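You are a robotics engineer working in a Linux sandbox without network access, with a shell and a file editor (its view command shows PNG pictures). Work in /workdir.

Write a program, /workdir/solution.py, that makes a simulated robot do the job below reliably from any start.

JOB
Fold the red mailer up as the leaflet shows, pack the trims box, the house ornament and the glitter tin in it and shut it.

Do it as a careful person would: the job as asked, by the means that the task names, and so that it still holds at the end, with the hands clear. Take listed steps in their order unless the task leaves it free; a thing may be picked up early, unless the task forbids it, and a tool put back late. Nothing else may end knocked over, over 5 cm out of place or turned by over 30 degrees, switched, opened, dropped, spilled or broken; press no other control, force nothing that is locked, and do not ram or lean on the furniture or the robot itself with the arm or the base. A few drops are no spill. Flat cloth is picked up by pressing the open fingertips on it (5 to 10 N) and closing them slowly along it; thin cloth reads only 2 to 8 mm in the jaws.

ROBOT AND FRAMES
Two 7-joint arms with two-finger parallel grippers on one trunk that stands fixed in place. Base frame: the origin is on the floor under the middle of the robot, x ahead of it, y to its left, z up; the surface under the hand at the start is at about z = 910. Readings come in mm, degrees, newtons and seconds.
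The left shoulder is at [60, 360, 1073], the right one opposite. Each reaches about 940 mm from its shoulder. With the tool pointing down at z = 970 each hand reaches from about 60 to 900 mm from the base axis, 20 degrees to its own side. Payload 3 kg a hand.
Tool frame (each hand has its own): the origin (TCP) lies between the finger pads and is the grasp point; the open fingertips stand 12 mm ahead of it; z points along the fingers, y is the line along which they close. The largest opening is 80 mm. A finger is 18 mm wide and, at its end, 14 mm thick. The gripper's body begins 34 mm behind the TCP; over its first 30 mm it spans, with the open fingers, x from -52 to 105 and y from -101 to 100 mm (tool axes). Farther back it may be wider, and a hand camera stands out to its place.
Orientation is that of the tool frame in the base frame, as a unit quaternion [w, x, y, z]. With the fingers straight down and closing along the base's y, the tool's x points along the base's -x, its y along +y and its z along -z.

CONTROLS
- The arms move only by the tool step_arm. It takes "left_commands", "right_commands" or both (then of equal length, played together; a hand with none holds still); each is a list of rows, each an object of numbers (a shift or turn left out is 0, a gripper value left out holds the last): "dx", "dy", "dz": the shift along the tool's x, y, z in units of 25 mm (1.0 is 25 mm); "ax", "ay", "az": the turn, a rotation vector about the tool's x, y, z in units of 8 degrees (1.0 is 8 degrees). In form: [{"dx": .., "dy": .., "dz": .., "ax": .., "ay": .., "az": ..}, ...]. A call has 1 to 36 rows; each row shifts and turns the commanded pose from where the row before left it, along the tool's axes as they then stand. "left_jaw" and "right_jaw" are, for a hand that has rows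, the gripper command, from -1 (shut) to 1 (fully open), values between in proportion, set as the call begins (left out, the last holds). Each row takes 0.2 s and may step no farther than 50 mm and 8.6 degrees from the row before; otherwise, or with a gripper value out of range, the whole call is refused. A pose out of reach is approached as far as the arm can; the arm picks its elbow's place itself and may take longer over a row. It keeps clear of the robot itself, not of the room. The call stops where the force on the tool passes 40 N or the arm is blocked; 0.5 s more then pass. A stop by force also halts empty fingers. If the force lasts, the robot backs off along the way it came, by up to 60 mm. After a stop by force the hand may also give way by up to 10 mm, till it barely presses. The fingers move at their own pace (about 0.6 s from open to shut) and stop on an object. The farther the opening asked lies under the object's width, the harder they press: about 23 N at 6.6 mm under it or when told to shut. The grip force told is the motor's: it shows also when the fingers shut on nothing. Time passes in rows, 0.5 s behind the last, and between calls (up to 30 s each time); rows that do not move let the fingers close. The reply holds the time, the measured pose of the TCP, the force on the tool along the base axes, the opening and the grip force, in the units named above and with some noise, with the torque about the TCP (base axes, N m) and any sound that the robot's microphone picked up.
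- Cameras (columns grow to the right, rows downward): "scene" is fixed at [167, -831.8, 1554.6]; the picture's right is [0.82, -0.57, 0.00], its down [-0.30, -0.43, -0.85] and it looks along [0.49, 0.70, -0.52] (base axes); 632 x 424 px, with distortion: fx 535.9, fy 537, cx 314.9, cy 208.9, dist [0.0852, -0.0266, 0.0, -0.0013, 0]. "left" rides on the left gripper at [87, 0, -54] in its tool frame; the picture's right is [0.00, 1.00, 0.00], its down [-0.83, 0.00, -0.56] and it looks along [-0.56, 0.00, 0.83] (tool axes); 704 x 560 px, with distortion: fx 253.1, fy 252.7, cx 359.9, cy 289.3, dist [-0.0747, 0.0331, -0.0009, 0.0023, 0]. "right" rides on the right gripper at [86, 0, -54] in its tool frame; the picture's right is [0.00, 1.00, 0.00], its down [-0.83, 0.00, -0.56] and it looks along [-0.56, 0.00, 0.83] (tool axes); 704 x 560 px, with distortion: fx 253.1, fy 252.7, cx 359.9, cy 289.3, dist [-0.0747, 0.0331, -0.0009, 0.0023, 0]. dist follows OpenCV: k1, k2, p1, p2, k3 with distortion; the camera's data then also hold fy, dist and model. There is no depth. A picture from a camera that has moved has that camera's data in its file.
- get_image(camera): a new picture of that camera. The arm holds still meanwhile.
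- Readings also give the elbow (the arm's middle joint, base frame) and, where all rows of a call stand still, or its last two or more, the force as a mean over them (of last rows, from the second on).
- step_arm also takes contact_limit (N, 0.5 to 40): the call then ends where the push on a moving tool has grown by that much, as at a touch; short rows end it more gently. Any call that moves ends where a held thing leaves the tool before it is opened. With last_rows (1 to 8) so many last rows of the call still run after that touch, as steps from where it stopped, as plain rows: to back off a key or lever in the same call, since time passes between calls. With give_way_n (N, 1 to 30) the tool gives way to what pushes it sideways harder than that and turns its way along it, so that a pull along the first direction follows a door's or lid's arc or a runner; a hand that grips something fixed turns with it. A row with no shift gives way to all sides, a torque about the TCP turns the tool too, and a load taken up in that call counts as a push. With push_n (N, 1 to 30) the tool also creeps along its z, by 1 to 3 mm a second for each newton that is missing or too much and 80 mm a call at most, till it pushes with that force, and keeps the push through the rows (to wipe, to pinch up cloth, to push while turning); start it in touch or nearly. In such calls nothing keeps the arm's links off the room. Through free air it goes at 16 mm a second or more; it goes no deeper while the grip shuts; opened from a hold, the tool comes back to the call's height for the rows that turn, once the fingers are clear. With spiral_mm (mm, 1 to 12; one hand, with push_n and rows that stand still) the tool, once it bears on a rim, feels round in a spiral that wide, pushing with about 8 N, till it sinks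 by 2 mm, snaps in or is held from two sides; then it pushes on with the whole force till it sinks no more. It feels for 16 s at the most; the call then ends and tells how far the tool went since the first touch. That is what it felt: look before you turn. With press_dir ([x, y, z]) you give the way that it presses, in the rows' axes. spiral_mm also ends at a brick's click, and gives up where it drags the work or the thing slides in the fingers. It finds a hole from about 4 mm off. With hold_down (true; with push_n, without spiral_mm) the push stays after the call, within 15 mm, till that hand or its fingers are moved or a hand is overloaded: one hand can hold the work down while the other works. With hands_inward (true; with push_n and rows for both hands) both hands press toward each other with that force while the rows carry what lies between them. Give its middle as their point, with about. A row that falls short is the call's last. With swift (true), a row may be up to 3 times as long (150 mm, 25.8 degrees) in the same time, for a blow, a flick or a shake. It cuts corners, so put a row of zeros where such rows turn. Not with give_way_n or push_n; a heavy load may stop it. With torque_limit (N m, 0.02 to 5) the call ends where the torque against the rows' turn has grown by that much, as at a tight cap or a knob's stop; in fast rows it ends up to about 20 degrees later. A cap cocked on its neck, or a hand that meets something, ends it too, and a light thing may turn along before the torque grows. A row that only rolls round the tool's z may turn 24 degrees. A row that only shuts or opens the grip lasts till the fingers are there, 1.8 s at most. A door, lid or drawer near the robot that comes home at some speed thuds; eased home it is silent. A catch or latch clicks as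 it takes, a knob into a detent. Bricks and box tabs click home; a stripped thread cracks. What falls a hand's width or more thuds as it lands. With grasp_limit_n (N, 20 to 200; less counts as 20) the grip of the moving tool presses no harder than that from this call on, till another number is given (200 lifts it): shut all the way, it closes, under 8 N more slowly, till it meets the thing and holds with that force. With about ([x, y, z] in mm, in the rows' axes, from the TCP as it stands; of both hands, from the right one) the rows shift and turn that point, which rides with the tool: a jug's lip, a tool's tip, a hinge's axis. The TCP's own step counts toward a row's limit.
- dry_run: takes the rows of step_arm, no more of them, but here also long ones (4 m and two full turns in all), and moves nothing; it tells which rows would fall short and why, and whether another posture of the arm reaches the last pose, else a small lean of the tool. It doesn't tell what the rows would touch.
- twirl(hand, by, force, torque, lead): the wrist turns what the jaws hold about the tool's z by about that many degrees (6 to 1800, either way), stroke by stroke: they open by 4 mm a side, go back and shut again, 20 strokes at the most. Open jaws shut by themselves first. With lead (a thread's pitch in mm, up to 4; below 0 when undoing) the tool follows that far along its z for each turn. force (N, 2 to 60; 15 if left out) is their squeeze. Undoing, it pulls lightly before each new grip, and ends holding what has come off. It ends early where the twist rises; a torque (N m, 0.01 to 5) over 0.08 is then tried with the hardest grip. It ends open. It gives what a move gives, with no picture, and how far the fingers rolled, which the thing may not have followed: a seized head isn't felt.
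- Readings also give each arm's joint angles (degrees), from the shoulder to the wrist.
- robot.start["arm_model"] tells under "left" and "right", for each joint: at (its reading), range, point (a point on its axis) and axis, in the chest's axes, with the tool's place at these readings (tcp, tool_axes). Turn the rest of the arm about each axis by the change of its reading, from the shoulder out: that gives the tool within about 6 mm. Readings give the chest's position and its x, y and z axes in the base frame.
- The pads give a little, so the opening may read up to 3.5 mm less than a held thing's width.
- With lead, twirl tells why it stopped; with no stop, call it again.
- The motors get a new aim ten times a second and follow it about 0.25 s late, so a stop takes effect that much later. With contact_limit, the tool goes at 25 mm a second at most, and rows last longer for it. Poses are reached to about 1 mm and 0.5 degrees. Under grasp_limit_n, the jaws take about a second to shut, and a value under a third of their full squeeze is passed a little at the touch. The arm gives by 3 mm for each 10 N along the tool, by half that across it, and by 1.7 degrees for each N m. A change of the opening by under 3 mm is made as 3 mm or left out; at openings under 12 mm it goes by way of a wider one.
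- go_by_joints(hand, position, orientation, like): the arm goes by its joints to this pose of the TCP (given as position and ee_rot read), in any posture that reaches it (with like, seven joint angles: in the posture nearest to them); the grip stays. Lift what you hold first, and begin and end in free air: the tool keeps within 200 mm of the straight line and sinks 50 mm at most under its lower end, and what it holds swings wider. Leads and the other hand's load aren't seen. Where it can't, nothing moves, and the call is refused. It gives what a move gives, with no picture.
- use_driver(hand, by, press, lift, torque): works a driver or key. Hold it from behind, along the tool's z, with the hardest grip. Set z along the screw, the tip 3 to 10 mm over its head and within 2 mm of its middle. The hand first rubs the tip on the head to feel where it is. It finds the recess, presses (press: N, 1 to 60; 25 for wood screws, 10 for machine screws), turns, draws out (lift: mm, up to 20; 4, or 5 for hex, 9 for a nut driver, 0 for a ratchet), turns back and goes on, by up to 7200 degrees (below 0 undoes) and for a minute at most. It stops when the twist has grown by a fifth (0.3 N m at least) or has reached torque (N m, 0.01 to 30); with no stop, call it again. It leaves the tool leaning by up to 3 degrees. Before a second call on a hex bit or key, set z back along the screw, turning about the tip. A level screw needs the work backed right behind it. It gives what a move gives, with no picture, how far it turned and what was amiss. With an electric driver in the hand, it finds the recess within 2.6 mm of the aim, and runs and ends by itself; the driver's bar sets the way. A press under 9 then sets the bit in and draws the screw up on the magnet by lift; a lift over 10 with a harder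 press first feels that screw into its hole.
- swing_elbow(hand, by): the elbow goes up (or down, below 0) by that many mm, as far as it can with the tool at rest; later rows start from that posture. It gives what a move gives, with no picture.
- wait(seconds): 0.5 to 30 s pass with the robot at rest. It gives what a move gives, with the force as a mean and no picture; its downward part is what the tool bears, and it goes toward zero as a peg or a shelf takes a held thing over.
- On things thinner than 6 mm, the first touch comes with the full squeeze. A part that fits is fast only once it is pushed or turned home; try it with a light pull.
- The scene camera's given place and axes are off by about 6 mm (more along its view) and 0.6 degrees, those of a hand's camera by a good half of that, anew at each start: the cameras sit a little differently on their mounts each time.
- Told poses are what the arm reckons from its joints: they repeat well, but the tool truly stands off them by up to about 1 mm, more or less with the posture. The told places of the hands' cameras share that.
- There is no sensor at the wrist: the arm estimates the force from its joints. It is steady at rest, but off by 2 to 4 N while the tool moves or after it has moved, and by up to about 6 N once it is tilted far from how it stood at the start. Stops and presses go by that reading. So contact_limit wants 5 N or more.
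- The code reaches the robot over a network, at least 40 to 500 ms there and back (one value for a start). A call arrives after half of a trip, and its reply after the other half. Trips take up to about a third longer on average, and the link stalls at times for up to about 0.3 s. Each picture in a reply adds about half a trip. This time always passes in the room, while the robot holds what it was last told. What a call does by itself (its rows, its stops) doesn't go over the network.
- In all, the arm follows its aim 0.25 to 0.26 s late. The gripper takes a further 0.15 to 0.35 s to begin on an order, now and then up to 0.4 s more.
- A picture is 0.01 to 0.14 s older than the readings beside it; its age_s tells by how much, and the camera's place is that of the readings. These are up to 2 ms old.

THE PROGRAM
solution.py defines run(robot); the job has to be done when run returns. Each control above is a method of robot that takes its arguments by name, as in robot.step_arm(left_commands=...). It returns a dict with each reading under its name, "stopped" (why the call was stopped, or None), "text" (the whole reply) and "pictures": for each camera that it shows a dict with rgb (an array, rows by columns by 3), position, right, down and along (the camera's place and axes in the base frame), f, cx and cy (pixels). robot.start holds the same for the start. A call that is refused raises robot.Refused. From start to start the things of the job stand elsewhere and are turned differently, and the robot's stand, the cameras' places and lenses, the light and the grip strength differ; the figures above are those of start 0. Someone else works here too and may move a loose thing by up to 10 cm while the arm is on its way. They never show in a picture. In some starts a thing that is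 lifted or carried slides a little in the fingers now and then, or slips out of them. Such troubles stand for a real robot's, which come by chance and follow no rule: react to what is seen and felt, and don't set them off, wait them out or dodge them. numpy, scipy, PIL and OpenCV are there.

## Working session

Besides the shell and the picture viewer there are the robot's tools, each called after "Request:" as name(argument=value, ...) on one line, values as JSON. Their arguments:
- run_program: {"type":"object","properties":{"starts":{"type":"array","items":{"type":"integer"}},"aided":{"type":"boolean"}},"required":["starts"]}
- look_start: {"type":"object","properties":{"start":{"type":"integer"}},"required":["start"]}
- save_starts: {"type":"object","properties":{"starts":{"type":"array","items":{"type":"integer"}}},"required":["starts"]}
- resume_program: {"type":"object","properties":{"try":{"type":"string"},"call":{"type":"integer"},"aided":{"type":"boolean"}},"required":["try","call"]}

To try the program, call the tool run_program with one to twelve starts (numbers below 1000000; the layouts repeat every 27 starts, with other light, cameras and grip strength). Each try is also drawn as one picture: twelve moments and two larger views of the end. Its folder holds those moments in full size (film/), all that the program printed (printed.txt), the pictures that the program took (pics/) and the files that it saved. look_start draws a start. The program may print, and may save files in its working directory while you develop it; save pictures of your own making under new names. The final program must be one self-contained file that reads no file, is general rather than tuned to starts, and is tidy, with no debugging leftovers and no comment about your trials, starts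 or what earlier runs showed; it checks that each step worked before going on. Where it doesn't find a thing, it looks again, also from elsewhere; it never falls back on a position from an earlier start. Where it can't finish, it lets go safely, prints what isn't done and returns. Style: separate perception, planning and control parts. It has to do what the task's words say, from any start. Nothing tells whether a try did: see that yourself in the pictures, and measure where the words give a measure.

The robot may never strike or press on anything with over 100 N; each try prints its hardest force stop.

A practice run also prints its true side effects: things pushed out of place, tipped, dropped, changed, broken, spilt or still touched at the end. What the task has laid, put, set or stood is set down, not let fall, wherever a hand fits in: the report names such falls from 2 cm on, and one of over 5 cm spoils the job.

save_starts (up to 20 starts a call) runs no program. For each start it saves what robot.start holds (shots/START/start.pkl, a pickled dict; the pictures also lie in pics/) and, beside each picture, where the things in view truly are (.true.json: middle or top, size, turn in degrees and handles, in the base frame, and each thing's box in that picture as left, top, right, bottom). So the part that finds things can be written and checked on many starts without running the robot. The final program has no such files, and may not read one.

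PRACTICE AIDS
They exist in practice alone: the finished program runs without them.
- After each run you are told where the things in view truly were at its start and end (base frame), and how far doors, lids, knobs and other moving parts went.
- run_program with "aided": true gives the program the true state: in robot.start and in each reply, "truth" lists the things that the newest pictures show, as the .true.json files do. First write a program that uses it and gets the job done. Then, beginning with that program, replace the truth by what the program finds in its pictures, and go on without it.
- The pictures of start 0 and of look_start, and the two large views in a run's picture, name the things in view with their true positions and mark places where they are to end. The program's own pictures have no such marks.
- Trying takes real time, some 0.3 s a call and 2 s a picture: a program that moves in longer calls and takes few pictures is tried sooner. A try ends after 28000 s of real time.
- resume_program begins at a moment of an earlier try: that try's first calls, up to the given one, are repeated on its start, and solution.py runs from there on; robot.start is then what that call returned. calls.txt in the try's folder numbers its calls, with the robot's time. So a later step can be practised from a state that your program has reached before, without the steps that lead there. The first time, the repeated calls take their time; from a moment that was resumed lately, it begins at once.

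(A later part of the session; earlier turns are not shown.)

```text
truly, parts that move: red mailer right front ear turns from 90 (shut) to 0 (open) degrees: -0 at the start, -26.1 to 123.5 on the way, 89.5 at the end; red mailer right outer wall turns from 90 (shut) to 0 (open) degrees: -0 at the start, -1.8 to 90.4 on the way, 89.6 at the end; red mailer front wall turns from 90 (shut) to 0 (open) degrees: 0 at the start, 0 to 146.4 on the way, 89.3 at the end; red mailer right wall top turns from 90 (shut) to 0 (open) degrees: 0 at the start, -0.2 to 96.9 on the way, 87.7 at the end; red mailer right inner wall turns from 90 (shut) to 0 (open) degrees: 0 at the start, 0 to 113 on the way, 91.7 at the end; red mailer right back ear turns from 90 (shut) to 0 (open) degrees: 0 at the start, -26 to 134.5 on the way, 89.5 at the end; red mailer right lid wing turns from 90 (shut) to 0 (open) degrees: 0 at the start, -1.1 to 171.4 on the way, 90.6 at the end; red mailer left front ear turns from 90 (shut) to 0 (open) degrees: -0 at the start, -26.1 to 123.7 on the way, 89.5 at the end

start 155: the program ran to its end; ended at 1101 s after 664 calls; force stops 0; side effects: none; picture: runs/159_start155/film.png
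truly, at the start (base frame, mm): red mailer middle [583.0, 140.0, 911.0], turned -72.0 degrees; trims box middle [739.0, -168.0, 919.0], turned -164.0 degrees; red mailer inside top [587.0, 142.0, 913.0], turned -72.0 degrees; house ornament middle [503.0, -93.0, 919.0], turned 23.0 degrees; glitter tin middle [610.0, -235.0, 919.0], turned 158.0 degrees; red door gable middle [502.0, -400.0, 975.0], turned -135.0 degrees; snowy tree middle [565.0, -307.0, 957.0], turned -90.0 degrees; blue window gable middle [531.0, -429.0, 975.0], turned -135.0 degrees; window wall middle [472.0, -370.0, 949.0], turned -135.0 degrees; snowy tree middle [618.0, -360.0, 957.0], turned -90.0 degrees; window wall middle [442.0, -340.0, 949.0], turned -135.0 degrees; red mailer left front ear middle [463.0, 226.0, 911.0], turned to -0.0 degrees (shut 90.0, open 0.0); red mailer left outer wall middle [541.0, 266.0, 911.0], turned to -0.0 degrees (shut 90.0, open 0.0); red mailer left wall top middle [530.0, 302.0, 911.0], turned to 0.0 degrees (shut 90.0, open 0.0); wall holder middle [487.0, -385.0, 919.0], turned -135.0 degrees; red mailer left inner wall middle [518.0, 337.0, 911.0], turned to 0.0 degrees (shut 90.0, open 0.0)
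truly, at the end (base frame, mm): red mailer right wall top middle [561.0, 2.0, 980.0], turned to 88.1 degrees (shut 90.0, open 0.0); red mailer left wall top middle [562.0, 192.0, 980.0], turned to 88.4 degrees (shut 90.0, open 0.0); red mailer right front ear middle [531.0, 2.0, 944.0], turned to 89.5 degrees (shut 90.0, open 0.0); red mailer right lid wing middle [562.0, 11.0, 953.0], turned to 91.5 degrees (shut 90.0, open 0.0); red mailer left lid wing middle [563.0, 184.0, 953.0], turned to 90.7 degrees (shut 90.0, open 0.0); red mailer right outer wall middle [561.0, -1.0, 946.0], turned to 89.6 degrees (shut 90.0, open 0.0); red mailer left outer wall middle [562.0, 196.0, 946.0], turned to 89.6 degrees (shut 90.0, open 0.0); red mailer right inner wall middle [561.0, 6.0, 946.0], turned to 91.3 degrees (shut 90.0, open 0.0); red mailer left inner wall middle [562.0, 188.0, 946.0], turned to 91.0 degrees (shut 90.0, open 0.0); red mailer lid middle [562.0, 97.0, 978.0], turned to 91.0 degrees (shut 90.0, open 0.0); red mailer front wall middle [507.0, 97.0, 945.0], turned to 89.3 degrees (shut 90.0, open 0.0); red mailer tuck flap middle [510.0, 97.0, 945.0], turned to 88.7 degrees (shut 90.0, open 0.0); red mailer back wall middle [615.0, 97.0, 946.0], turned to 91.1 degrees (shut 90.0, open 0.0); dishwasher tablet middle [620.0, 410.0, 917.0], turned -66.0 degrees; window wall middle [442.0, -340.0, 949.0], turned -135.0 degrees; snowy tree middle [565.0, -307.0, 957.0], turned -90.0 degrees
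truly, parts that move: red mailer left front ear turns from 90 (shut) to 0 (open) degrees: -0 at the start, -27.6 to 124.7 on the way, 89.5 at the end; red mailer left outer wall turns from 90 (shut) to 0 (open) degrees: -0 at the start, -0.3 to 90.4 on the way, 89.6 at the end; red mailer left wall top turns from 90 (shut) to 0 (open) degrees: 0 at the start, 0 to 99 on the way, 88.4 at the end; red mailer left inner wall turns from 90 (shut) to 0 (open) degrees: 0 at the start, 0 to 109.3 on the way, 91 at the end; red mailer right outer wall turns from 90 (shut) to 0 (open) degrees: -0 at the start, -1.9 to 90.4 on the way, 89.6 at the end; red mailer left back ear turns from 90 (shut) to 0 (open) degrees: 0 at the start, -25.6 to 134.2 on the way, 89.5 at the end; red mailer right wall top turns from 90 (shut) to 0 (open) degrees: 0 at the start, -0.5 to 98.7 on the way, 88.1 at the end; red mailer right inner wall turns from 90 (shut) to 0 (open) degrees: 0 at the start, 0 to 109.7 on the way, 91.3 at the end

start 156: the program ran to its end; ended at 1181 s after 637 calls; force stops 0; side effects: none; picture: runs/159_start156/film.png
truly, at the start (base frame, mm): red mailer middle [642.0, 96.0, 911.0], turned -112.0 degrees; trims box middle [776.0, -183.0, 919.0], turned -64.0 degrees; red mailer inside top [646.0, 95.0, 913.0], turned -112.0 degrees; house ornament middle [574.0, -223.0, 919.0], turned -178.0 degrees; glitter tin middle [656.0, -157.0, 919.0], turned 144.0 degrees; window wall middle [492.0, -340.0, 949.0], turned -135.0 degrees; window wall middle [522.0, -370.0, 949.0], turned -135.0 degrees; red door gable middle [552.0, -400.0, 975.0], turned -135.0 degrees; snowy tree middle [615.0, -307.0, 957.0], turned -90.0 degrees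; blue window gable middle [581.0, -430.0, 975.0], turned -135.0 degrees; red mailer left front ear middle [606.0, 239.0, 911.0], turned to -0.0 degrees (shut 90.0, open 0.0); wall holder middle [537.0, -385.0, 919.0], turned -135.0 degrees; red mailer front wall middle [561.0, 129.0, 911.0], turned to 0.0 degrees (shut 90.0, open 0.0); red mailer right inner wall middle [566.0, -96.0, 911.0], turned to 0.0 degrees (shut 90.0, open 0.0); snowy tree middle [668.0, -360.0, 957.0], turned -90.0 degrees; red mailer left outer wall middle [691.0, 219.0, 911.0], turned to -0.0 degrees (shut 90.0, open 0.0)
truly, at the end (base frame, mm): red mailer right wall top middle [574.0, 5.0, 980.0], turned to 89.9 degrees (shut 90.0, open 0.0); red mailer left wall top middle [570.0, 195.0, 980.0], turned to 89.6 degrees (shut 90.0, open 0.0); red mailer right front ear middle [543.0, 4.0, 944.0], turned to 89.5 degrees (shut 90.0, open 0.0); red mailer left front ear middle [539.0, 195.0, 944.0], turned to 89.5 degrees (shut 90.0, open 0.0); red mailer right lid wing middle [575.0, 14.0, 953.0], turned to 92.5 degrees (shut 90.0, open 0.0); red mailer left lid wing middle [571.0, 186.0, 953.0], turned to 93.0 degrees (shut 90.0, open 0.0); red mailer right outer wall middle [574.0, 2.0, 946.0], turned to 89.6 degrees (shut 90.0, open 0.0); red mailer left outer wall middle [569.0, 199.0, 946.0], turned to 89.6 degrees (shut 90.0, open 0.0); red mailer right inner wall middle [574.0, 9.0, 946.0], turned to 89.5 degrees (shut 90.0, open 0.0); red mailer left inner wall middle [570.0, 192.0, 946.0], turned to 89.8 degrees (shut 90.0, open 0.0); red mailer lid middle [572.0, 100.0, 978.0], turned to 90.5 degrees (shut 90.0, open 0.0); red mailer front wall middle [517.0, 99.0, 945.0],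 turned to 89.2 degrees (shut 90.0, open 0.0); red mailer tuck flap middle [520.0, 99.0, 946.0], turned to 89.2 degrees (shut 90.0, open 0.0); red mailer back wall middle [625.0, 101.0, 946.0], turned to 91.1 degrees (shut 90.0, open 0.0); window wall middle [492.0, -340.0, 949.0], turned -135.0 degrees; dishwasher tablet middle [670.0, 410.0, 917.0], turned -66.0 degrees
truly, parts that move: red mailer left front ear turns from 90 (shut) to 0 (open) degrees: -0 at the start, -28.2 to 124.2 on the way, 89.5 at the end; red mailer front wall turns from 90 (shut) to 0 (open) degrees: 0 at the start, -0.1 to 147.5 on the way, 89.2 at the end; red mailer right inner wall turns from 90 (shut) to 0 (open) degrees: 0 at the start, 0 to 104.5 on the way, 89.5 at the end; red mailer left outer wall turns from 90 (shut) to 0 (open) degrees: -0 at the start, -0 to 90.4 on the way, 89.6 at the end; red mailer right wall top turns from 90 (shut) to 0 (open) degrees: 0 at the start, -0.5 to 99.1 on the way, 89.9 at the end; red mailer right outer wall turns from 90 (shut) to 0 (open) degrees: -0 at the start, -1.3 to 90.4 on the way, 89.6 at the end; red mailer right back ear turns from 90 (shut) to 0 (open) degrees: 0 at the start, -27.2 to 136.5 on the way, 89.5 at the end; red mailer left wall top turns from 90 (shut) to 0 (open) degrees: 0 at the start, 0 to 99.4 on the way, 89.6 at the end

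start 157: the program ran to its end; ended at 1008 s after 708 calls; force stops 0; side effects: none; picture: runs/159_start157/film.png
truly, at the start (base frame, mm): red mailer middle [647.0, -16.0, 911.0], turned 2.0 degrees; trims box middle [730.0, -216.0, 919.0], turned 93.0 degrees; red mailer inside top [647.0, -12.0, 913.0], turned 2.0 degrees; house ornament middle [531.0, -289.0, 919.0], turned -9.0 degrees; glitter tin middle [609.0, -327.0, 919.0], turned -101.0 degrees; snowy tree middle [565.0, -407.0, 957.0], turned -90.0 degrees; red door gable middle [502.0, -500.0, 975.0], turned -135.0 degrees; window wall middle [442.0, -440.0, 949.0], turned -135.0 degrees; window wall middle [472.0, -470.0, 949.0], turned -135.0 degrees; snowy tree middle [618.0, -460.0, 957.0], turned -90.0 degrees; blue window gable middle [531.0, -529.0, 975.0], turned -135.0 degrees; wall holder middle [487.0, -485.0, 919.0], turned -135.0 degrees; red mailer left inner wall middle [441.0, -22.0, 911.0], turned to -0.0 degrees (shut 90.0, open 0.0); red mailer left wall top middle [477.0, -21.0, 911.0], turned to -0.0 degrees (shut 90.0, open 0.0); red mailer left outer wall middle [515.0, -20.0, 911.0], turned to -0.0 degrees (shut 90.0, open 0.0); red mailer left back ear middle [525.0, 67.0, 911.0], turned to 0.0 degrees (shut 90.0, open 0.0)
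truly, at the end (base frame, mm): red mailer right wall top middle [569.0, -35.0, 980.0], turned to 88.8 degrees (shut 90.0, open 0.0); red mailer left wall top middle [566.0, 155.0, 980.0], turned to 89.8 degrees (shut 90.0, open 0.0); red mailer left front ear middle [536.0, 154.0, 944.0], turned to 89.5 degrees (shut 90.0, open 0.0); red mailer right lid wing middle [570.0, -27.0, 953.0], turned to 89.8 degrees (shut 90.0, open 0.0); red mailer left lid wing middle [568.0, 147.0, 953.0], turned to 90.4 degrees (shut 90.0, open 0.0); red mailer right outer wall middle [569.0, -39.0, 946.0], turned to 89.6 degrees (shut 90.0, open 0.0); red mailer left outer wall middle [566.0, 158.0, 946.0], turned to 89.6 degrees (shut 90.0, open 0.0); red mailer right inner wall middle [569.0, -32.0, 946.0], turned to 90.6 degrees (shut 90.0, open 0.0); red mailer left inner wall middle [567.0, 151.0, 946.0], turned to 89.6 degrees (shut 90.0, open 0.0); red mailer lid middle [568.0, 60.0, 978.0], turned to 90.8 degrees (shut 90.0, open 0.0); red mailer front wall middle [513.0, 59.0, 945.0], turned to 89.2 degrees (shut 90.0, open 0.0); red mailer tuck flap middle [516.0, 59.0, 945.0], turned to 88.8 degrees (shut 90.0, open 0.0); dishwasher tablet middle [623.0, 311.0, 917.0], turned -62.0 degrees; dishwasher tablet middle [635.0, 370.0, 917.0], turned -78.0 degrees; dishwasher program dial middle [453.0, 265.0, 797.0], turned to 0.0 degrees (shut 0.0, open 240.0); dishwasher tablet middle [620.0, 430.0, 917.0], turned -90.0 degrees
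truly, parts that move: red mailer left inner wall turns from 90 (shut) to 0 (open) degrees: -0 at the start, -0.1 to 105.9 on the way, 89.6 at the end; red mailer left wall top turns from 90 (shut) to 0 (open) degrees: -0 at the start, -0 to 99.4 on the way, 89.8 at the end; red mailer left outer wall turns from 90 (shut) to 0 (open) degrees: -0 at the start, -0.6 to 90.4 on the way, 89.6 at the end; red mailer left back ear turns from 90 (shut) to 0 (open) degrees: 0 at the start, -21.1 to 135.1 on the way, 89.5 at the end; red mailer front wall turns from 90 (shut) to 0 (open) degrees: 0 at the start, 0 to 148.2 on the way, 89.2 at the end; red mailer lid turns from 90 (shut) to 0 (open) degrees: -0 at the start, -6.6 to 90.8 on the way, 90.8 at the end; red mailer tuck flap turns from 90 (shut) to 0 (open) degrees: -0 at the start, -0 to 109.3 on the way, 88.8 at the end; red mailer left front ear turns from 90 (shut) to 0 (open) degrees: -0 at the start, -30.8 to 126.9 on the way, 89.5 at the end

start 158: the program ran to its end; ended at 955 s after 646 calls; force stops 0; side effects: none; picture: runs/159_start158/film.png
truly, at the start (base frame, mm): red mailer middle [628.0, 181.0, 911.0], turned -97.0 degrees; trims box middle [765.0, -149.0, 919.0], turned 122.0 degrees; red mailer inside top [632.0, 181.0, 913.0], turned -97.0 degrees; house ornament middle [514.0, -57.0, 919.0], turned -169.0 degrees; glitter tin middle [560.0, -164.0, 919.0], turned 8.0 degrees; red door gable middle [502.0, -350.0, 975.0], turned -135.0 degrees; snowy tree middle [565.0, -257.0, 957.0], turned -90.0 degrees; window wall middle [442.0, -290.0, 949.0], turned -135.0 degrees; window wall middle [472.0, -320.0, 949.0], turned -135.0 degrees; blue window gable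 middle [531.0, -380.0, 975.0], turned -135.0 degrees; snowy tree middle [618.0, -310.0, 957.0], turned -90.0 degrees; wall holder middle [487.0, -335.0, 919.0], turned -135.0 degrees; red mailer front wall middle [541.0, 192.0, 911.0], turned to 0.0 degrees (shut 90.0, open 0.0); red mailer left front ear middle [557.0, 310.0, 911.0], turned to -0.0 degrees (shut 90.0, open 0.0); red mailer right inner wall middle [602.0, -24.0, 911.0], turned to 0.0 degrees (shut 90.0, open 0.0); red mailer right wall top middle [606.0, 13.0, 911.0], turned to 0.0 degrees (shut 90.0, open 0.0)
truly, at the end (base frame, mm): red mailer right wall top middle [566.0, 7.0, 980.0], turned to 90.0 degrees (shut 90.0, open 0.0); red mailer left wall top middle [562.0, 197.0, 979.0], turned to 92.4 degrees (shut 90.0, open 0.0); red mailer right front ear middle [535.0, 6.0, 944.0], turned to 89.5 degrees (shut 90.0, open 0.0); red mailer right lid wing middle [567.0, 15.0, 952.0], turned to 90.0 degrees (shut 90.0, open 0.0); red mailer right outer wall middle [566.0, 4.0, 946.0], turned to 89.6 degrees (shut 90.0, open 0.0); red mailer left lid wing middle [563.0, 189.0, 952.0], turned to 90.7 degrees (shut 90.0, open 0.0); red mailer right inner wall middle [566.0, 11.0, 946.0], turned to 89.4 degrees (shut 90.0, open 0.0); red mailer left outer wall middle [561.0, 201.0, 946.0], turned to 89.6 degrees (shut 90.0, open 0.0); red mailer left inner wall middle [562.0, 193.0, 946.0], turned to 87.0 degrees (shut 90.0, open 0.0); red mailer lid middle [564.0, 102.0, 977.0], turned to 91.4 degrees (shut 90.0, open 0.0); red mailer front wall middle [509.0, 101.0, 945.0], turned to 89.3 degrees (shut 90.0, open 0.0); red mailer back wall middle [617.0, 103.0, 946.0], turned to 91.1 degrees (shut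 90.0, open 0.0); window wall middle [442.0, -290.0, 949.0], turned -135.0 degrees; snowy tree middle [565.0, -257.0, 957.0], turned -90.0 degrees; window wall middle [472.0, -320.0, 949.0], turned -135.0 degrees; red door gable middle [502.0, -350.0, 975.0], turned -135.0 degrees
truly, parts that move: red mailer front wall turns from 90 (shut) to 0 (open) degrees: 0 at the start, 0 to 148.5 on the way, 89.3 at the end; red mailer left front ear turns from 90 (shut) to 0 (open) degrees: -0 at the start, -32.1 to 125.6 on the way, 89.5 at the end; red mailer right inner wall turns from 90 (shut) to 0 (open) degrees: 0 at the start, 0 to 99.6 on the way, 89.4 at the end; red mailer right wall top turns from 90 (shut) to 0 (open) degrees: 0 at the start, -0.6 to 99 on the way, 90 at the end; red mailer left outer wall turns from 90 (shut) to 0 (open) degrees: -0 at the start, -0.3 to 90.3 on the way, 89.6 at the end; red mailer right outer wall turns from 90 (shut) to 0 (open) degrees: -0 at the start, -0.4 to 90.4 on the way, 89.6 at the end; red mailer left wall top turns from 90 (shut) to 0 (open) degrees: 0 at the start, 0 to 99.1 on the way, 92.4 at the end; red mailer left inner wall turns from 90 (shut) to 0 (open) degrees: 0 at the start, 0 to 109.3 on the way, 87 at the end

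start 159: the program ran to its end; ended at 1149 s after 775 calls; force stops 0; side effects: none; picture: runs/159_start159/film.png
truly, at the start (base frame, mm): red mailer middle [682.0, 165.0, 911.0], turned 37.0 degrees; trims box middle [817.0, -158.0, 919.0], turned 36.0 degrees; red mailer inside top [679.0, 169.0, 913.0], turned 37.0 degrees; house ornament middle [577.0, -154.0, 919.0], turned 165.0 degrees; glitter tin middle [672.0, -57.0, 919.0], turned 79.0 degrees; red mailer left lid wing middle [488.0, 238.0, 911.0], turned to 0.0 degrees (shut 90.0, open 0.0); red mailer left back ear middle [535.0, 164.0, 911.0], turned to 0.0 degrees (shut 90.0, open 0.0); red mailer left outer wall middle [576.0, 86.0, 911.0], turned to -0.0 degrees (shut 90.0, open 0.0); red mailer left wall top middle [546.0, 64.0, 911.0], turned to -0.0 degrees (shut 90.0, open 0.0); red mailer left inner wall middle [516.0, 42.0, 911.0], turned to 0.0 degrees (shut 90.0, open 0.0); red door gable middle [552.0, -350.0, 975.0], turned -135.0 degrees; window wall middle [492.0, -290.0, 949.0], turned -135.0 degrees; red mailer lid middle [578.0, 305.0, 911.0], turned to -0.0 degrees (shut 90.0, open 0.0); red mailer back wall middle [629.0, 236.0, 911.0], turned to -0.0 degrees (shut 90.0, open 0.0); window wall middle [522.0, -320.0, 949.0], turned -135.0 degrees; blue window gable middle [581.0, -380.0, 975.0], turned -135.0 degrees
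truly, at the end (base frame, mm): red mailer right wall top middle [578.0, 4.0, 980.0], turned to 88.4 degrees (shut 90.0, open 0.0); red mailer left wall top middle [574.0, 194.0, 979.0], turned to 90.9 degrees (shut 90.0, open 0.0); red mailer right front ear middle [547.0, 3.0, 944.0], turned to 89.5 degrees (shut 90.0, open 0.0); red mailer left front ear middle [543.0, 194.0, 944.0], turned to 89.5 degrees (shut 90.0, open 0.0); red mailer right lid wing middle [579.0, 12.0, 953.0], turned to 90.1 degrees (shut 90.0, open 0.0); red mailer left lid wing middle [575.0, 186.0, 953.0], turned to 91.2 degrees (shut 90.0, open 0.0); red mailer right outer wall middle [578.0, 0.0, 946.0], turned to 89.6 degrees (shut 90.0, open 0.0); red mailer left outer wall middle [574.0, 198.0, 946.0], turned to 89.6 degrees (shut 90.0, open 0.0); red mailer right inner wall middle [577.0, 8.0, 946.0], turned to 91.0 degrees (shut 90.0, open 0.0); red mailer left inner wall middle [574.0, 190.0, 946.0], turned to 88.5 degrees (shut 90.0, open 0.0); red mailer lid middle [576.0, 99.0, 978.0], turned to 90.7 degrees (shut 90.0, open 0.0); red mailer front wall middle [521.0, 98.0, 945.0], turned to 89.2 degrees (shut 90.0, open 0.0); red mailer tuck flap middle [524.0, 98.0, 946.0], turned to 88.9 degrees (shut 90.0, open 0.0); window wall middle [492.0, -290.0, 949.0], turned -135.0 degrees; snowy tree middle [615.0, -257.0, 957.0], turned -90.0 degrees; window wall middle [522.0, -320.0, 949.0], turned -135.0 degrees
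truly, parts that move: red mailer left lid wing turns from 90 (shut) to 0 (open) degrees: 0 at the start, -0.9 to 172 on the way, 91.2 at the end; red mailer left back ear turns from 90 (shut) to 0 (open) degrees: 0 at the start, -31.5 to 132.5 on the way, 89.5 at the end; red mailer left outer wall turns from 90 (shut) to 0 (open) degrees: -0 at the start, -1.5 to 90.4 on the way, 89.6 at the end; red mailer left wall top turns from 90 (shut) to 0 (open) degrees: -0 at the start, -0 to 99.4 on the way, 90.9 at the end; red mailer left inner wall turns from 90 (shut) to 0 (open) degrees: 0 at the start, 0 to 105.7 on the way, 88.5 at the end; red mailer lid turns from 90 (shut) to 0 (open) degrees: -0 at the start, -7.2 to 90.7 on the way, 90.7 at the end; red mailer back wall turns from 90 (shut) to 0 (open) degrees: -0 at the start, -0.9 to 149.9 on the way, 91.1 at the end; red mailer left front ear turns from 90 (shut) to 0 (open) degrees: -0 at the start, -33.2 to 124.5 on the way, 89.5 at the end
Trying to lay the blank out: stopped in row 2 (left hand): the arm was blocked (arm near the other arm).

start 160: the program ran to its end; ended at 1128 s after 724 calls; force stops 0; side effects: none; picture: runs/159_start160/film.png
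truly, at the start (base frame, mm): red mailer middle [532.0, 155.0, 911.0], turned -90.0 degrees; trims box middle [792.0, -54.0, 919.0], turned -21.0 degrees; red mailer inside top [536.0, 155.0, 913.0], turned -90.0 degrees; house ornament middle [600.0, -149.0, 919.0], turned -112.0 degrees; glitter tin middle [696.0, -150.0, 919.0], turned 128.0 degrees; red mailer left back ear middle [619.0, 274.0, 911.0], turned to 0.0 degrees (shut 90.0, open 0.0); red mailer left outer wall middle [533.0, 288.0, 911.0], turned to -0.0 degrees (shut 90.0, open 0.0); red mailer left wall top middle [533.0, 325.0, 911.0], turned to 0.0 degrees (shut 90.0, open 0.0); red mailer left lid wing middle [707.0, 266.0, 911.0], turned to 0.0 degrees (shut 90.0, open 0.0); red mailer left inner wall middle [533.0, 362.0, 911.0], turned to 0.0 degrees (shut 90.0, open 0.0); red mailer back wall middle [620.0, 155.0, 911.0], turned to -0.0 degrees (shut 90.0, open 0.0); red mailer left front ear middle [446.0, 274.0, 911.0], turned to -0.0 degrees (shut 90.0, open 0.0); red mailer lid middle [707.0, 154.0, 911.0], turned to -0.0 degrees (shut 90.0, open 0.0); snowy tree middle [565.0, -257.0, 957.0], turned -90.0 degrees; dishwasher tablet middle [620.0, 460.0, 917.0], turned -66.0 degrees; window wall middle [442.0, -290.0, 949.0], turned -135.0 degrees
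truly, at the end (base frame, mm): red mailer right wall top middle [563.0, 3.0, 980.0], turned to 88.3 degrees (shut 90.0, open 0.0); red mailer left wall top middle [561.0, 194.0, 980.0], turned to 89.6 degrees (shut 90.0, open 0.0); red mailer left front ear middle [531.0, 194.0, 944.0], turned to 89.5 degrees (shut 90.0, open 0.0); red mailer right lid wing middle [564.0, 12.0, 952.0], turned to 90.4 degrees (shut 90.0, open 0.0); red mailer left lid wing middle [563.0, 185.0, 952.0], turned to 90.4 degrees (shut 90.0, open 0.0); red mailer right outer wall middle [563.0, 0.0, 946.0], turned to 89.6 degrees (shut 90.0, open 0.0); red mailer left outer wall middle [561.0, 197.0, 946.0], turned to 89.6 degrees (shut 90.0, open 0.0); red mailer right inner wall middle [563.0, 7.0, 946.0], turned to 91.1 degrees (shut 90.0, open 0.0); red mailer left inner wall middle [561.0, 190.0, 946.0], turned to 89.8 degrees (shut 90.0, open 0.0); red mailer lid middle [562.0, 99.0, 977.0], turned to 91.4 degrees (shut 90.0, open 0.0); red mailer front wall middle [508.0, 98.0, 945.0], turned to 89.3 degrees (shut 90.0, open 0.0); window wall middle [442.0, -290.0, 949.0], turned -135.0 degrees; snowy tree middle [565.0, -257.0, 957.0], turned -90.0 degrees; window wall middle [472.0, -320.0, 949.0], turned -135.0 degrees; red door gable middle [502.0, -350.0, 975.0], turned -135.0 degrees; dishwasher tablet middle [620.0, 460.0, 917.0], turned -66.0 degrees
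truly, parts that move: red mailer left back ear turns from 90 (shut) to 0 (open) degrees: 0 at the start, -25.7 to 132.3 on the way, 89.5 at the end; red mailer left outer wall turns from 90 (shut) to 0 (open) degrees: -0 at the start, -0 to 90.3 on the way, 89.6 at the end; red mailer left wall top turns from 90 (shut) to 0 (open) degrees: 0 at the start, 0 to 99.4 on the way, 89.6 at the end; red mailer left lid wing turns from 90 (shut) to 0 (open) degrees: 0 at the start, -0.3 to 168.9 on the way, 90.4 at the end; red mailer left inner wall turns from 90 (shut) to 0 (open) degrees: 0 at the start, 0 to 107.1 on the way, 89.8 at the end; red mailer back wall turns from 90 (shut) to 0 (open) degrees: -0 at the start, -0.1 to 147.9 on the way, 91.1 at the end; red mailer left front ear turns from 90 (shut) to 0 (open) degrees: -0 at the start, -33.3 to 124.9 on the way, 89.5 at the end; red mailer lid turns from 90 (shut) to 0 (open) degrees: -0 at the start, -6.2 to 91.4 on the way, 91.4 at the end
Trying to pack the house ornament: the thing left the fingers.

start 161: the program ran to its end; ended at 1185 s after 671 calls; force stops 1, the hardest at 40 N; side effects: none; picture: runs/159_start161/film.png
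truly, at the start (base frame, mm): red mailer middle [614.0, 129.0, 911.0], turned -149.0 degrees; trims box middle [603.0, -234.0, 919.0], turned 175.0 degrees; red mailer inside top [616.0, 126.0, 913.0], turned -149.0 degrees; house ornament middle [494.0, -201.0, 919.0], turned 75.0 degrees; glitter tin middle [701.0, -198.0, 919.0], turned -92.0 degrees; snowy tree middle [515.0, -357.0, 957.0], turned -90.0 degrees; snowy tree middle [568.0, -410.0, 957.0], turned -90.0 degrees; red door gable middle [452.0, -450.0, 975.0], turned -135.0 degrees; blue window gable middle [481.0, -479.0, 975.0], turned -135.0 degrees; window wall middle [422.0, -420.0, 949.0], turned -135.0 degrees; window wall middle [392.0, -390.0, 949.0], turned -135.0 degrees; wall holder middle [437.0, -435.0, 919.0], turned -135.0 degrees; red mailer right front ear middle [467.0, 142.0, 911.0], turned to -0.0 degrees (shut 90.0, open 0.0); red mailer front wall middle [569.0, 204.0, 911.0], turned to 0.0 degrees (shut 90.0, open 0.0); red mailer right lid wing middle [607.0, -78.0, 911.0], turned to 0.0 degrees (shut 90.0, open 0.0); red mailer right outer wall middle [500.0, 61.0, 911.0], turned to -0.0 degrees (shut 90.0, open 0.0)
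truly, at the end (base frame, mm): red mailer middle [520.0, 99.0, 911.0], turned -90.0 degrees; red mailer right wall top middle [519.0, 4.0, 980.0], turned to 88.0 degrees (shut 90.0, open 0.0); red mailer left wall top middle [520.0, 194.0, 980.0], turned to 89.6 degrees (shut 90.0, open 0.0); red mailer right front ear middle [488.0, 4.0, 944.0], turned to 89.5 degrees (shut 90.0, open 0.0); red mailer left front ear middle [490.0, 194.0, 944.0], turned to 89.5 degrees (shut 90.0, open 0.0); red mailer right lid wing middle [520.0, 13.0, 953.0], turned to 92.2 degrees (shut 90.0, open 0.0); red mailer right outer wall middle [519.0, 0.0, 946.0], turned to 89.6 degrees (shut 90.0, open 0.0); red mailer left lid wing middle [521.0, 185.0, 953.0], turned to 92.4 degrees (shut 90.0, open 0.0); red mailer right inner wall middle [519.0, 8.0, 946.0], turned to 91.4 degrees (shut 90.0, open 0.0); red mailer left outer wall middle [520.0, 198.0, 946.0], turned to 89.6 degrees (shut 90.0, open 0.0); red mailer left inner wall middle [520.0, 190.0, 946.0], turned to 89.8 degrees (shut 90.0, open 0.0); red mailer lid middle [520.0, 99.0, 978.0], turned to 90.8 degrees (shut 90.0, open 0.0); red mailer front wall middle [465.0, 99.0, 945.0], turned to 89.2 degrees (shut 90.0, open 0.0); red mailer tuck flap middle [468.0, 99.0, 945.0], turned to 88.9 degrees (shut 90.0, open 0.0); dishwasher tablet middle [570.0, 360.0, 917.0], turned -66.0 degrees; red mailer back wall middle [573.0, 99.0, 946.0], turned to 91.1 degrees (shut 90.0, open 0.0)
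truly, parts that move: red mailer right front ear turns from 90 (shut) to 0 (open) degrees: -0 at the start, -27.9 to 125.9 on the way, 89.5 at the end; red mailer front wall turns from 90 (shut) to 0 (open) degrees: 0 at the start, 0 to 147.4 on the way, 89.2 at the end; red mailer right lid wing turns from 90 (shut) to 0 (open) degrees: 0 at the start, -1.1 to 170.1 on the way, 92.2 at the end; red mailer right outer wall turns from 90 (shut) to 0 (open) degrees: -0 at the start, -0.6 to 90.4 on the way, 89.6 at the end; red mailer left front ear turns from 90 (shut) to 0 (open) degrees: -0 at the start, -27.9 to 121.8 on the way, 89.5 at the end; red mailer lid turns from 90 (shut) to 0 (open) degrees: -0 at the start, -7 to 90.8 on the way, 90.8 at the end; red mailer right back ear turns from 90 (shut) to 0 (open) degrees: 0 at the start, -28.3 to 137.4 on the way, 89.5 at the end; red mailer left outer wall turns from 90 (shut) to 0 (open) degrees: -0 at the start, -0 to 90.4 on the way, 89.6 at the end

start 162: the program ran to its end; ended at 1012 s after 657 calls; force stops 0; side effects: none; picture: runs/159_start162/film.png
truly, at the start (base frame, mm): red mailer middle [593.0, 109.0, 911.0], turned -66.0 degrees; trims box middle [669.0, -227.0, 919.0], turned 82.0 degrees; red mailer inside top [596.0, 111.0, 913.0], turned -66.0 degrees; house ornament middle [480.0, -78.0, 919.0], turned -33.0 degrees; glitter tin middle [473.0, -224.0, 919.0], turned 100.0 degrees; snowy tree middle [568.0, -360.0, 957.0], turned -90.0 degrees; snowy tree middle [515.0, -307.0, 957.0], turned -90.0 degrees; red door gable middle [452.0, -400.0, 975.0], turned -135.0 degrees; blue window gable middle [481.0, -429.0, 975.0], turned -135.0 degrees;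 window wall middle [422.0, -370.0, 949.0], turned -135.0 degrees; window wall middle [392.0, -340.0, 949.0], turned -135.0 degrees; wall holder middle [437.0, -385.0, 919.0], turned -135.0 degrees; red mailer front wall middle [512.0, 74.0, 911.0], turned to 0.0 degrees (shut 90.0, open 0.0); red mailer left front ear middle [466.0, 183.0, 911.0], turned to -0.0 degrees (shut 90.0, open 0.0); red mailer left outer wall middle [539.0, 230.0, 911.0], turned to -0.0 degrees (shut 90.0, open 0.0); red mailer left wall top middle [524.0, 264.0, 911.0], turned to 0.0 degrees (shut 90.0, open 0.0)
truly, at the end (base frame, mm): red mailer right wall top middle [517.0, 1.0, 980.0], turned to 88.6 degrees (shut 90.0, open 0.0); red mailer left wall top middle [518.0, 191.0, 980.0], turned to 88.9 degrees (shut 90.0, open 0.0); red mailer right front ear middle [487.0, 1.0, 944.0], turned to 89.5 degrees (shut 90.0, open 0.0); red mailer left front ear middle [487.0, 191.0, 944.0], turned to 89.5 degrees (shut 90.0, open 0.0); red mailer right lid wing middle [519.0, 9.0, 953.0], turned to 90.2 degrees (shut 90.0, open 0.0); red mailer left lid wing middle [519.0, 183.0, 953.0], turned to 90.1 degrees (shut 90.0, open 0.0); red mailer right outer wall middle [517.0, -3.0, 946.0], turned to 89.6 degrees (shut 90.0, open 0.0); red mailer left outer wall middle [518.0, 194.0, 946.0], turned to 89.6 degrees (shut 90.0, open 0.0); red mailer right inner wall middle [517.0, 4.0, 946.0], turned to 90.8 degrees (shut 90.0, open 0.0); red mailer left inner wall middle [518.0, 187.0, 946.0], turned to 90.5 degrees (shut 90.0, open 0.0); red mailer lid middle [518.0, 96.0, 978.0], turned to 90.4 degrees (shut 90.0, open 0.0); red mailer tuck flap middle [466.0, 96.0, 946.0], turned to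 89.3 degrees (shut 90.0, open 0.0); red mailer front wall middle [463.0, 96.0, 945.0], turned to 89.2 degrees (shut 90.0, open 0.0); dishwasher tablet middle [570.0, 410.0, 917.0], turned -66.0 degrees; window wall middle [392.0, -340.0, 949.0], turned -135.0 degrees; snowy tree middle [515.0, -307.0, 957.0], turned -90.0 degrees
truly, parts that move: red mailer front wall turns from 90 (shut) to 0 (open) degrees: 0 at the start, 0 to 147.8 on the way, 89.2 at the end; red mailer left front ear turns from 90 (shut) to 0 (open) degrees: -0 at the start, -29.1 to 123.6 on the way, 89.5 at the end; red mailer left outer wall turns from 90 (shut) to 0 (open) degrees: -0 at the start, -0 to 90.3 on the way, 89.6 at the end; red mailer left wall top turns from 90 (shut) to 0 (open) degrees: 0 at the start, 0 to 99.4 on the way, 88.9 at the end; red mailer right outer wall turns from 90 (shut) to 0 (open) degrees: -0 at the start, -1.8 to 90.4 on the way, 89.6 at the end; red mailer left back ear turns from 90 (shut) to 0 (open) degrees: 0 at the start, -31.9 to 133.4 on the way, 89.5 at the end; red mailer right wall top turns from 90 (shut) to 0 (open) degrees: 0 at the start, -0.5 to 98.5 on the way, 88.6 at the end; red mailer right front ear turns from 90 (shut) to 0 (open) degrees: -0 at the start, -29.1 to 124.9 on the way, 89.5 at the end

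start 163: the program ran to its end; ended at 980 s after 654 calls; force stops 0; side effects: none; picture: runs/159_start163/film.png
truly, at the start (base frame, mm): red mailer middle [615.0, 42.0, 911.0], turned -70.0 degrees; trims box middle [830.0, -233.0, 919.0], turned 9.0 degrees; red mailer inside top [619.0, 43.0, 913.0], turned -70.0 degrees; house ornament middle [814.0, -134.0, 919.0], turned -63.0 degrees; glitter tin middle [602.0, -238.0, 919.0], turned 59.0 degrees; red mailer left wall top middle [556.0, 201.0, 911.0], turned to 0.0 degrees (shut 90.0, open 0.0); red mailer left outer wall middle [569.0, 166.0, 911.0], turned to -0.0 degrees (shut 90.0, open 0.0); red mailer left inner wall middle [543.0, 236.0, 911.0], turned to 0.0 degrees (shut 90.0, open 0.0); red mailer left front ear middle [493.0, 123.0, 911.0], turned to -0.0 degrees (shut 90.0, open 0.0); snowy tree middle [615.0, -407.0, 957.0], turned -90.0 degrees; red mailer left back ear middle [655.0, 183.0, 911.0], turned to 0.0 degrees (shut 90.0, open 0.0); red door gable middle [552.0, -500.0, 975.0], turned -135.0 degrees; window wall middle [492.0, -440.0, 949.0], turned -135.0 degrees; window wall middle [522.0, -470.0, 949.0], turned -135.0 degrees; snowy tree middle [668.0, -460.0, 957.0], turned -90.0 degrees; blue window gable middle [581.0, -529.0, 975.0], turned -135.0 degrees
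truly, at the end (base frame, mm): red mailer right wall top middle [575.0, -42.0, 980.0], turned to 87.3 degrees (shut 90.0, open 0.0); red mailer left wall top middle [554.0, 148.0, 980.0], turned to 89.2 degrees (shut 90.0, open 0.0); red mailer right lid wing middle [575.0, -33.0, 953.0], turned to 90.6 degrees (shut 90.0, open 0.0); red mailer left lid wing middle [557.0, 139.0, 953.0], turned to 92.0 degrees (shut 90.0, open 0.0); red mailer right outer wall middle [575.0, -45.0, 946.0], turned to 89.6 degrees (shut 90.0, open 0.0); red mailer left outer wall middle [554.0, 151.0, 946.0], turned to 89.6 degrees (shut 90.0, open 0.0); red mailer right inner wall middle [574.0, -38.0, 946.0], turned to 92.1 degrees (shut 90.0, open 0.0); red mailer left inner wall middle [555.0, 144.0, 946.0], turned to 90.2 degrees (shut 90.0, open 0.0); red mailer lid middle [565.0, 53.0, 978.0], turned to 90.9 degrees (shut 90.0, open 0.0); red mailer front wall middle [510.0, 47.0, 945.0], turned to 89.2 degrees (shut 90.0, open 0.0); red mailer tuck flap middle [513.0, 47.0, 945.0], turned to 88.8 degrees (shut 90.0, open 0.0); dishwasher tablet middle [670.0, 310.0, 917.0], turned -66.0 degrees; dishwasher program dial middle [503.0, 265.0, 797.0], turned to 0.0 degrees (shut 0.0, open 240.0); dishwasher start button middle [512.0, -18.0, 791.0], slid to -0.0 (shut 0.0, open 2.0); dishwasher tablet middle [685.0, 370.0, 917.0], turned -78.0 degrees; window wall middle [492.0, -440.0, 949.0], turned -135.0 degrees
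truly, parts that move: red mailer left wall top turns from 90 (shut) to 0 (open) degrees: 0 at the start, 0 to 99.3 on the way, 89.2 at the end; red mailer left outer wall turns from 90 (shut) to 0 (open) degrees: -0 at the start, -0 to 90.4 on the way, 89.6 at the end; red mailer left inner wall turns from 90 (shut) to 0 (open) degrees: 0 at the start, 0 to 109.2 on the way, 90.2 at the end; red mailer left front ear turns from 90 (shut) to 0 (open) degrees: -0 at the start, -27 to 122.7 on the way, 89.5 at the end; red mailer left back ear turns from 90 (shut) to 0 (open) degrees: 0 at the start, -24.2 to 132.4 on the way, 89.5 at the end; red mailer right outer wall turns from 90 (shut) to 0 (open) degrees: -0 at the start, -2.7 to 90.4 on the way, 89.6 at the end; red mailer right front ear turns from 90 (shut) to 0 (open) degrees: -0 at the start, -27 to 124.7 on the way, 89.5 at the end; red mailer right wall top turns from 90 (shut) to 0 (open) degrees: 0 at the start, -0.6 to 89.4 on the way, 87.3 at the end
```

```bash
cd /workdir && cp -r src src_bak14 && cp main.py main_v159.py; grep -n "== \|out of reach\|dry" runs/159_start147/log.txt | cut -c1-260 | head -90
```

```text
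1:== 0 find the mailer and the things call 0 t=0
8:== 1 lay the blank out call 19 t=25
40:== 2 raise the front wall call 66 t=97
55:== TROUBLE #88 a move of the right hand is out of reach
113:== 3 raise the back wall call 185 t=292
159:== 4 fold the left ears in call 250 t=415
200:== 5 fold the right ears in call 312 t=498
230:== 6 roll the right wall in call 358 t=564
274:== 7 roll the left wall in call 414 t=651
321:== 8 pack the trims box call 478 t=759
349:== 9 pack the house ornament call 511 t=810
364:== TROUBLE #528 a move of the right hand is out of reach
405:== TROUBLE #585 a move of the right hand is out of reach
458:== TROUBLE #658 a move of the right hand is out of reach
547:== 10 pack the glitter tin call 778 t=1289
605:== 11 fold the lid's wings call 853 t=1407
649:== 12 fold the tuck flap call 919 t=1510
672:== 13 shut the lid call 951 t=1565
692:== END call 981 t=1624
```

```bash
cd /workdir && cat src/p5_control.py
```

```text
# =================================================================================================
# Control
# =================================================================================================

class OutOfReach(Trouble):
    """The arm can't follow a path; nothing of its last part was moved."""


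class Blocked(Trouble):
    """A hand has met something on its way."""


class LostGrip(Trouble):
    """What a hand held has left its fingers."""


def rotation_between(a, b):
    return Rotation.from_matrix(a[:3, :3].T @ b[:3, :3]).as_rotvec(degrees=True)


def lean_and_azimuth(pose, hand):
    """The hand's lean as a rotation vector, and its camera's azimuth within the wrist's range."""
    z = pose[:3, 2]
    axis = np.cross((0, 0, -1.0), z)
    size = np.linalg.norm(axis)
    lean = axis / max(size, 1e-9) * bearing(-z[2], size)
    x = Rotation.from_rotvec(-lean, degrees=True).apply(pose[:3, 0])
    lowest = (-70 if hand == "left" else -290) - 60 * z[1]
    return lean, (bearing(x[0], x[1]) - lowest) % 360 + lowest


def between(a, b, hand, step, swing=7.5, least=1):
    """Poses from a to b, no more than a step and a swing apart, b included."""
    way, rotation = b[:3, 3] - a[:3, 3], rotation_between(a, b)
    angle = np.linalg.norm(rotation)
    if angle < 25:
        def axes(k):
            return a[:3, :3] @ Rotation.from_rotvec(rotation * k, degrees=True).as_matrix()
    else:
        (lean, azimuth), (end_lean, end_azimuth) = lean_and_azimuth(a, hand), lean_and_azimuth(b, hand)
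        angle = abs(end_azimuth - azimuth) + np.linalg.norm(end_lean - lean)

        def axes(k):
            leaning = Rotation.from_rotvec(lean + (end_lean - lean) * k, degrees=True).as_matrix()
            return leaning @ downward(azimuth + (end_azimuth - azimuth) * k)[:3, :3]
    count = int(np.ceil(max(np.linalg.norm(way) / step, angle / swing, least) - 1e-6))
    return [make_pose(a[:3, 3] + way * k, axes(k)) for k in np.arange(1, count + 1) / count]


def rows_along(poses):
    rows = []
    for a, b in zip(poses, poses[1:]):
        values = [*apply(inverse(a), b[:3, 3]) / 25, *rotation_between(a, b) / 8]
        rows.append(dict(zip(("dx", "dy", "dz", "ax", "ay", "az"), map(float, values))))
    return rows


ELBOW_UP = (0, -25, 20, 143, 35, 36, -45)        # joint angles of either arm at its lookout
ELBOW_OUT = (-80, 45, 125, 142, -55, 40, 30)


class Arms:
    """Moves the hands along base frame poses and keeps the newest readings."""

    ROWS = 36

    def __init__(self, robot):
        self.robot, self.reading = robot, robot.start
        self.aim = {hand: self.pose(hand) for hand in SIDES}
        self.asked = dict.fromkeys(SIDES, OPEN)
        self.leaning = {}                        # hand: how its aim was shifted to press straight
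        self.trail = []                          # (poses, openings) that lead back to free air
        self.clicks = 0

    def pose(self, hand):
        quaternion = np.roll(self.reading[f"{hand}_ee_rot"], -1)
        return make_pose(self.reading[f"{hand}_position"], Rotation.from_quat(quaternion).as_matrix())

    def force(self, hand):
        return np.array(self.reading[f"{hand}_force"])

    def opening(self, hand):
        return self.reading[f"{hand}_gripper_width"]

    def view(self, camera, picture=None):
        if picture is None:
            reply = self.robot.get_image(camera=camera)
            self.clicks += "click" in self._heard(reply)
            picture = reply["pictures"][camera]
        hands = {hand: (self.pose(hand), self.opening(hand), np.array(self.reading[f"{hand}_elbow"]))
                 for hand in SIDES}
        return View(camera, picture, hands)

    def reaches(self, paths):
        """Whether the arms can follow the paths, told without moving."""
        return self._in_reach({f"{hand}_commands": rows_along([self.aim[hand], *poses[:self.ROWS]])
                               for hand, poses in self._fill(paths, 120, 25).items()})

    def move(self, paths, jaws=None, step=40.0, settle=False, carrying=False, **options):
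        """Moves each hand through its poses. jaws: the openings asked as the move begins.
        settle: the move ends in free air, where the aim can be set to the measured pose.
        carrying: it is a trouble if what the fingers hold leaves them."""
        ahead = self._fill(paths, step)
        openings = {f"{hand}_jaw": float(opening) * 2 / OPEN - 1 for hand, opening in (jaws or {}).items()}
        self.trail.append(({hand: [self.aim[hand]] for hand in paths}, dict(self.asked)))
        self.asked.update(jaws or {})
        while any(ahead.values()):
            commands = {f"{hand}_commands": rows_along([self.aim[hand], *poses[:self.ROWS]])
                        for hand, poses in ahead.items()}
            length = max(sum(np.abs(list(row.values())).sum() for row in rows) for rows in commands.values())
            if length > 2.5 and not self._in_reach(commands):
                raise OutOfReach(f"a move of the {' and '.join(paths)} hand is out of reach")
            try:
                self.reading = self.robot.step_arm(**commands, **openings, **options)
            except self.robot.Refused as refusal:
                raise Trouble(f"a move was refused: {refusal}")
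            self.clicks += "click" in self._heard(self.reading)
            stop = self.reading["stopped"]
            row = re.search(r"row (\d+)", stop or "")
            done = min(int(row.group(1)) - 1 if row else self.ROWS, len(next(iter(ahead.values()))) - bool(stop))
            for hand, poses in ahead.items():
                self.trail[-1][0][hand] += poses[:done]
                self.aim[hand] = self.trail[-1][0][hand][-1]
            ahead = {hand: poses[done:] for hand, poses in ahead.items()}
            if not stop:
                continue
            self.aim.update({hand: self.pose(hand) for hand in paths})
            if "held thing" not in stop:
                raise Blocked(stop.split(";")[0])
            if carrying:
                self.forget(*paths)
                raise LostGrip("the thing left the fingers")
            ahead = self._fill(ahead, step)
        if settle:
            self.aim.update({hand: self.pose(hand) for hand in paths})

    def take_posture(self, hand, joints):
        """Keeps the tool's pose, in free air, and bends the arm about as the joint angles say."""
        if np.abs(np.subtract(self.reading[f"{hand}_joint angles"], joints)[[0, 2]]).max() < 45:
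            return
        quaternion = np.roll(Rotation.from_matrix(self.aim[hand][:3, :3]).as_quat(), 1)
        try:
            self.reading = self.robot.go_by_joints(hand=hand, position=self.aim[hand][:3, 3].tolist(),
                                                   orientation=quaternion.tolist(), like=list(joints))
        except self.robot.Refused:
            return
        self.aim[hand] = self.pose(hand)

    def set_jaws(self, hand, opening, rows=4):
        """Gives the fingers time to get to the opening or to meet something. Tells where they are."""
        self.move({hand: [self.aim[hand]] * rows}, {hand: opening})
        return self.opening(hand)

    def press(self, hand, pose, force):
        """Presses down at the pose and stays so, without dragging what is under the fingers."""
        self.move({hand: [raised(pose, 3)]})
        options = dict(press_dir=[float(-a) for a in pose[2, :3]], hold_down=True)
        self.leaning[hand] = np.zeros(3)
        for push in (9, force):
            self.move({hand: [self.aim[hand]] * 5}, push_n=push, **options)
        self.leaning[hand] = self.force(hand) * (0.3, 0.3, 0)
        self.move({hand: [shift(*self.leaning[hand]) @ self.aim[hand]] * 2}, push_n=force, **options)
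        del self.trail[-3:]

    def ease_off(self, hand, height=20.0):
        """Ends a press."""
        start = shift(*-self.leaning.pop(hand)) @ self.aim[hand]
        try:
            self.move({hand: [raised(start, 9), raised(start, 9 + height)]}, step=3, settle=True)
        except Trouble:
            self.move({hand: [raised(self.aim[hand], height)]}, step=3, settle=True)
        self.trail.pop()

    def forget(self, *hands):
        """The hands are in free air, so their ways there need never be gone back."""
        for (poses, _), hand in itertools.product(self.trail, hands):
            poses.pop(hand, None)
        self.trail = [entry for entry in self.trail if entry[0]]

    def go_back(self):
        """Takes the hands back the way they came, opening them where they had closed."""
        for hand in list(self.leaning):
            self.ease_off(hand)
        trail = list(self.trail)
        for poses, openings in reversed(trail):
            try:
                self.move({hand: path[::-1] for hand, path in poses.items()}, step=20)
                for hand in poses:
                    if openings[hand] > self.asked[hand]:
                        self.set_jaws(hand, openings[hand])
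            except Trouble:
                continue
        self.trail = []

    def _fill(self, paths, step, swing=7.5):
        """Lists of poses, a row apart, that lead the hands through their paths in step."""
        filled = {hand: [self.aim[hand]] for hand in paths}
        for index in range(max(map(len, paths.values()))):
            legs = {hand: (filled[hand][-1], path[min(index, len(path) - 1)], hand, step, swing)
                    for hand, path in paths.items()}
            count = max(len(between(*leg)) for leg in legs.values())
            for hand, leg in legs.items():
                filled[hand] += between(*leg, count)
        return {hand: poses[1:] for hand, poses in filled.items()}

    def _in_reach(self, commands):
        try:
            return self.robot.dry_run(**commands)["text"].startswith("every row is in reach")
        except self.robot.Refused:
            return False

    @staticmethod
    def _heard(reply):
        return "".join(line for line in reply["text"].splitlines() if line.startswith("heard"))
```

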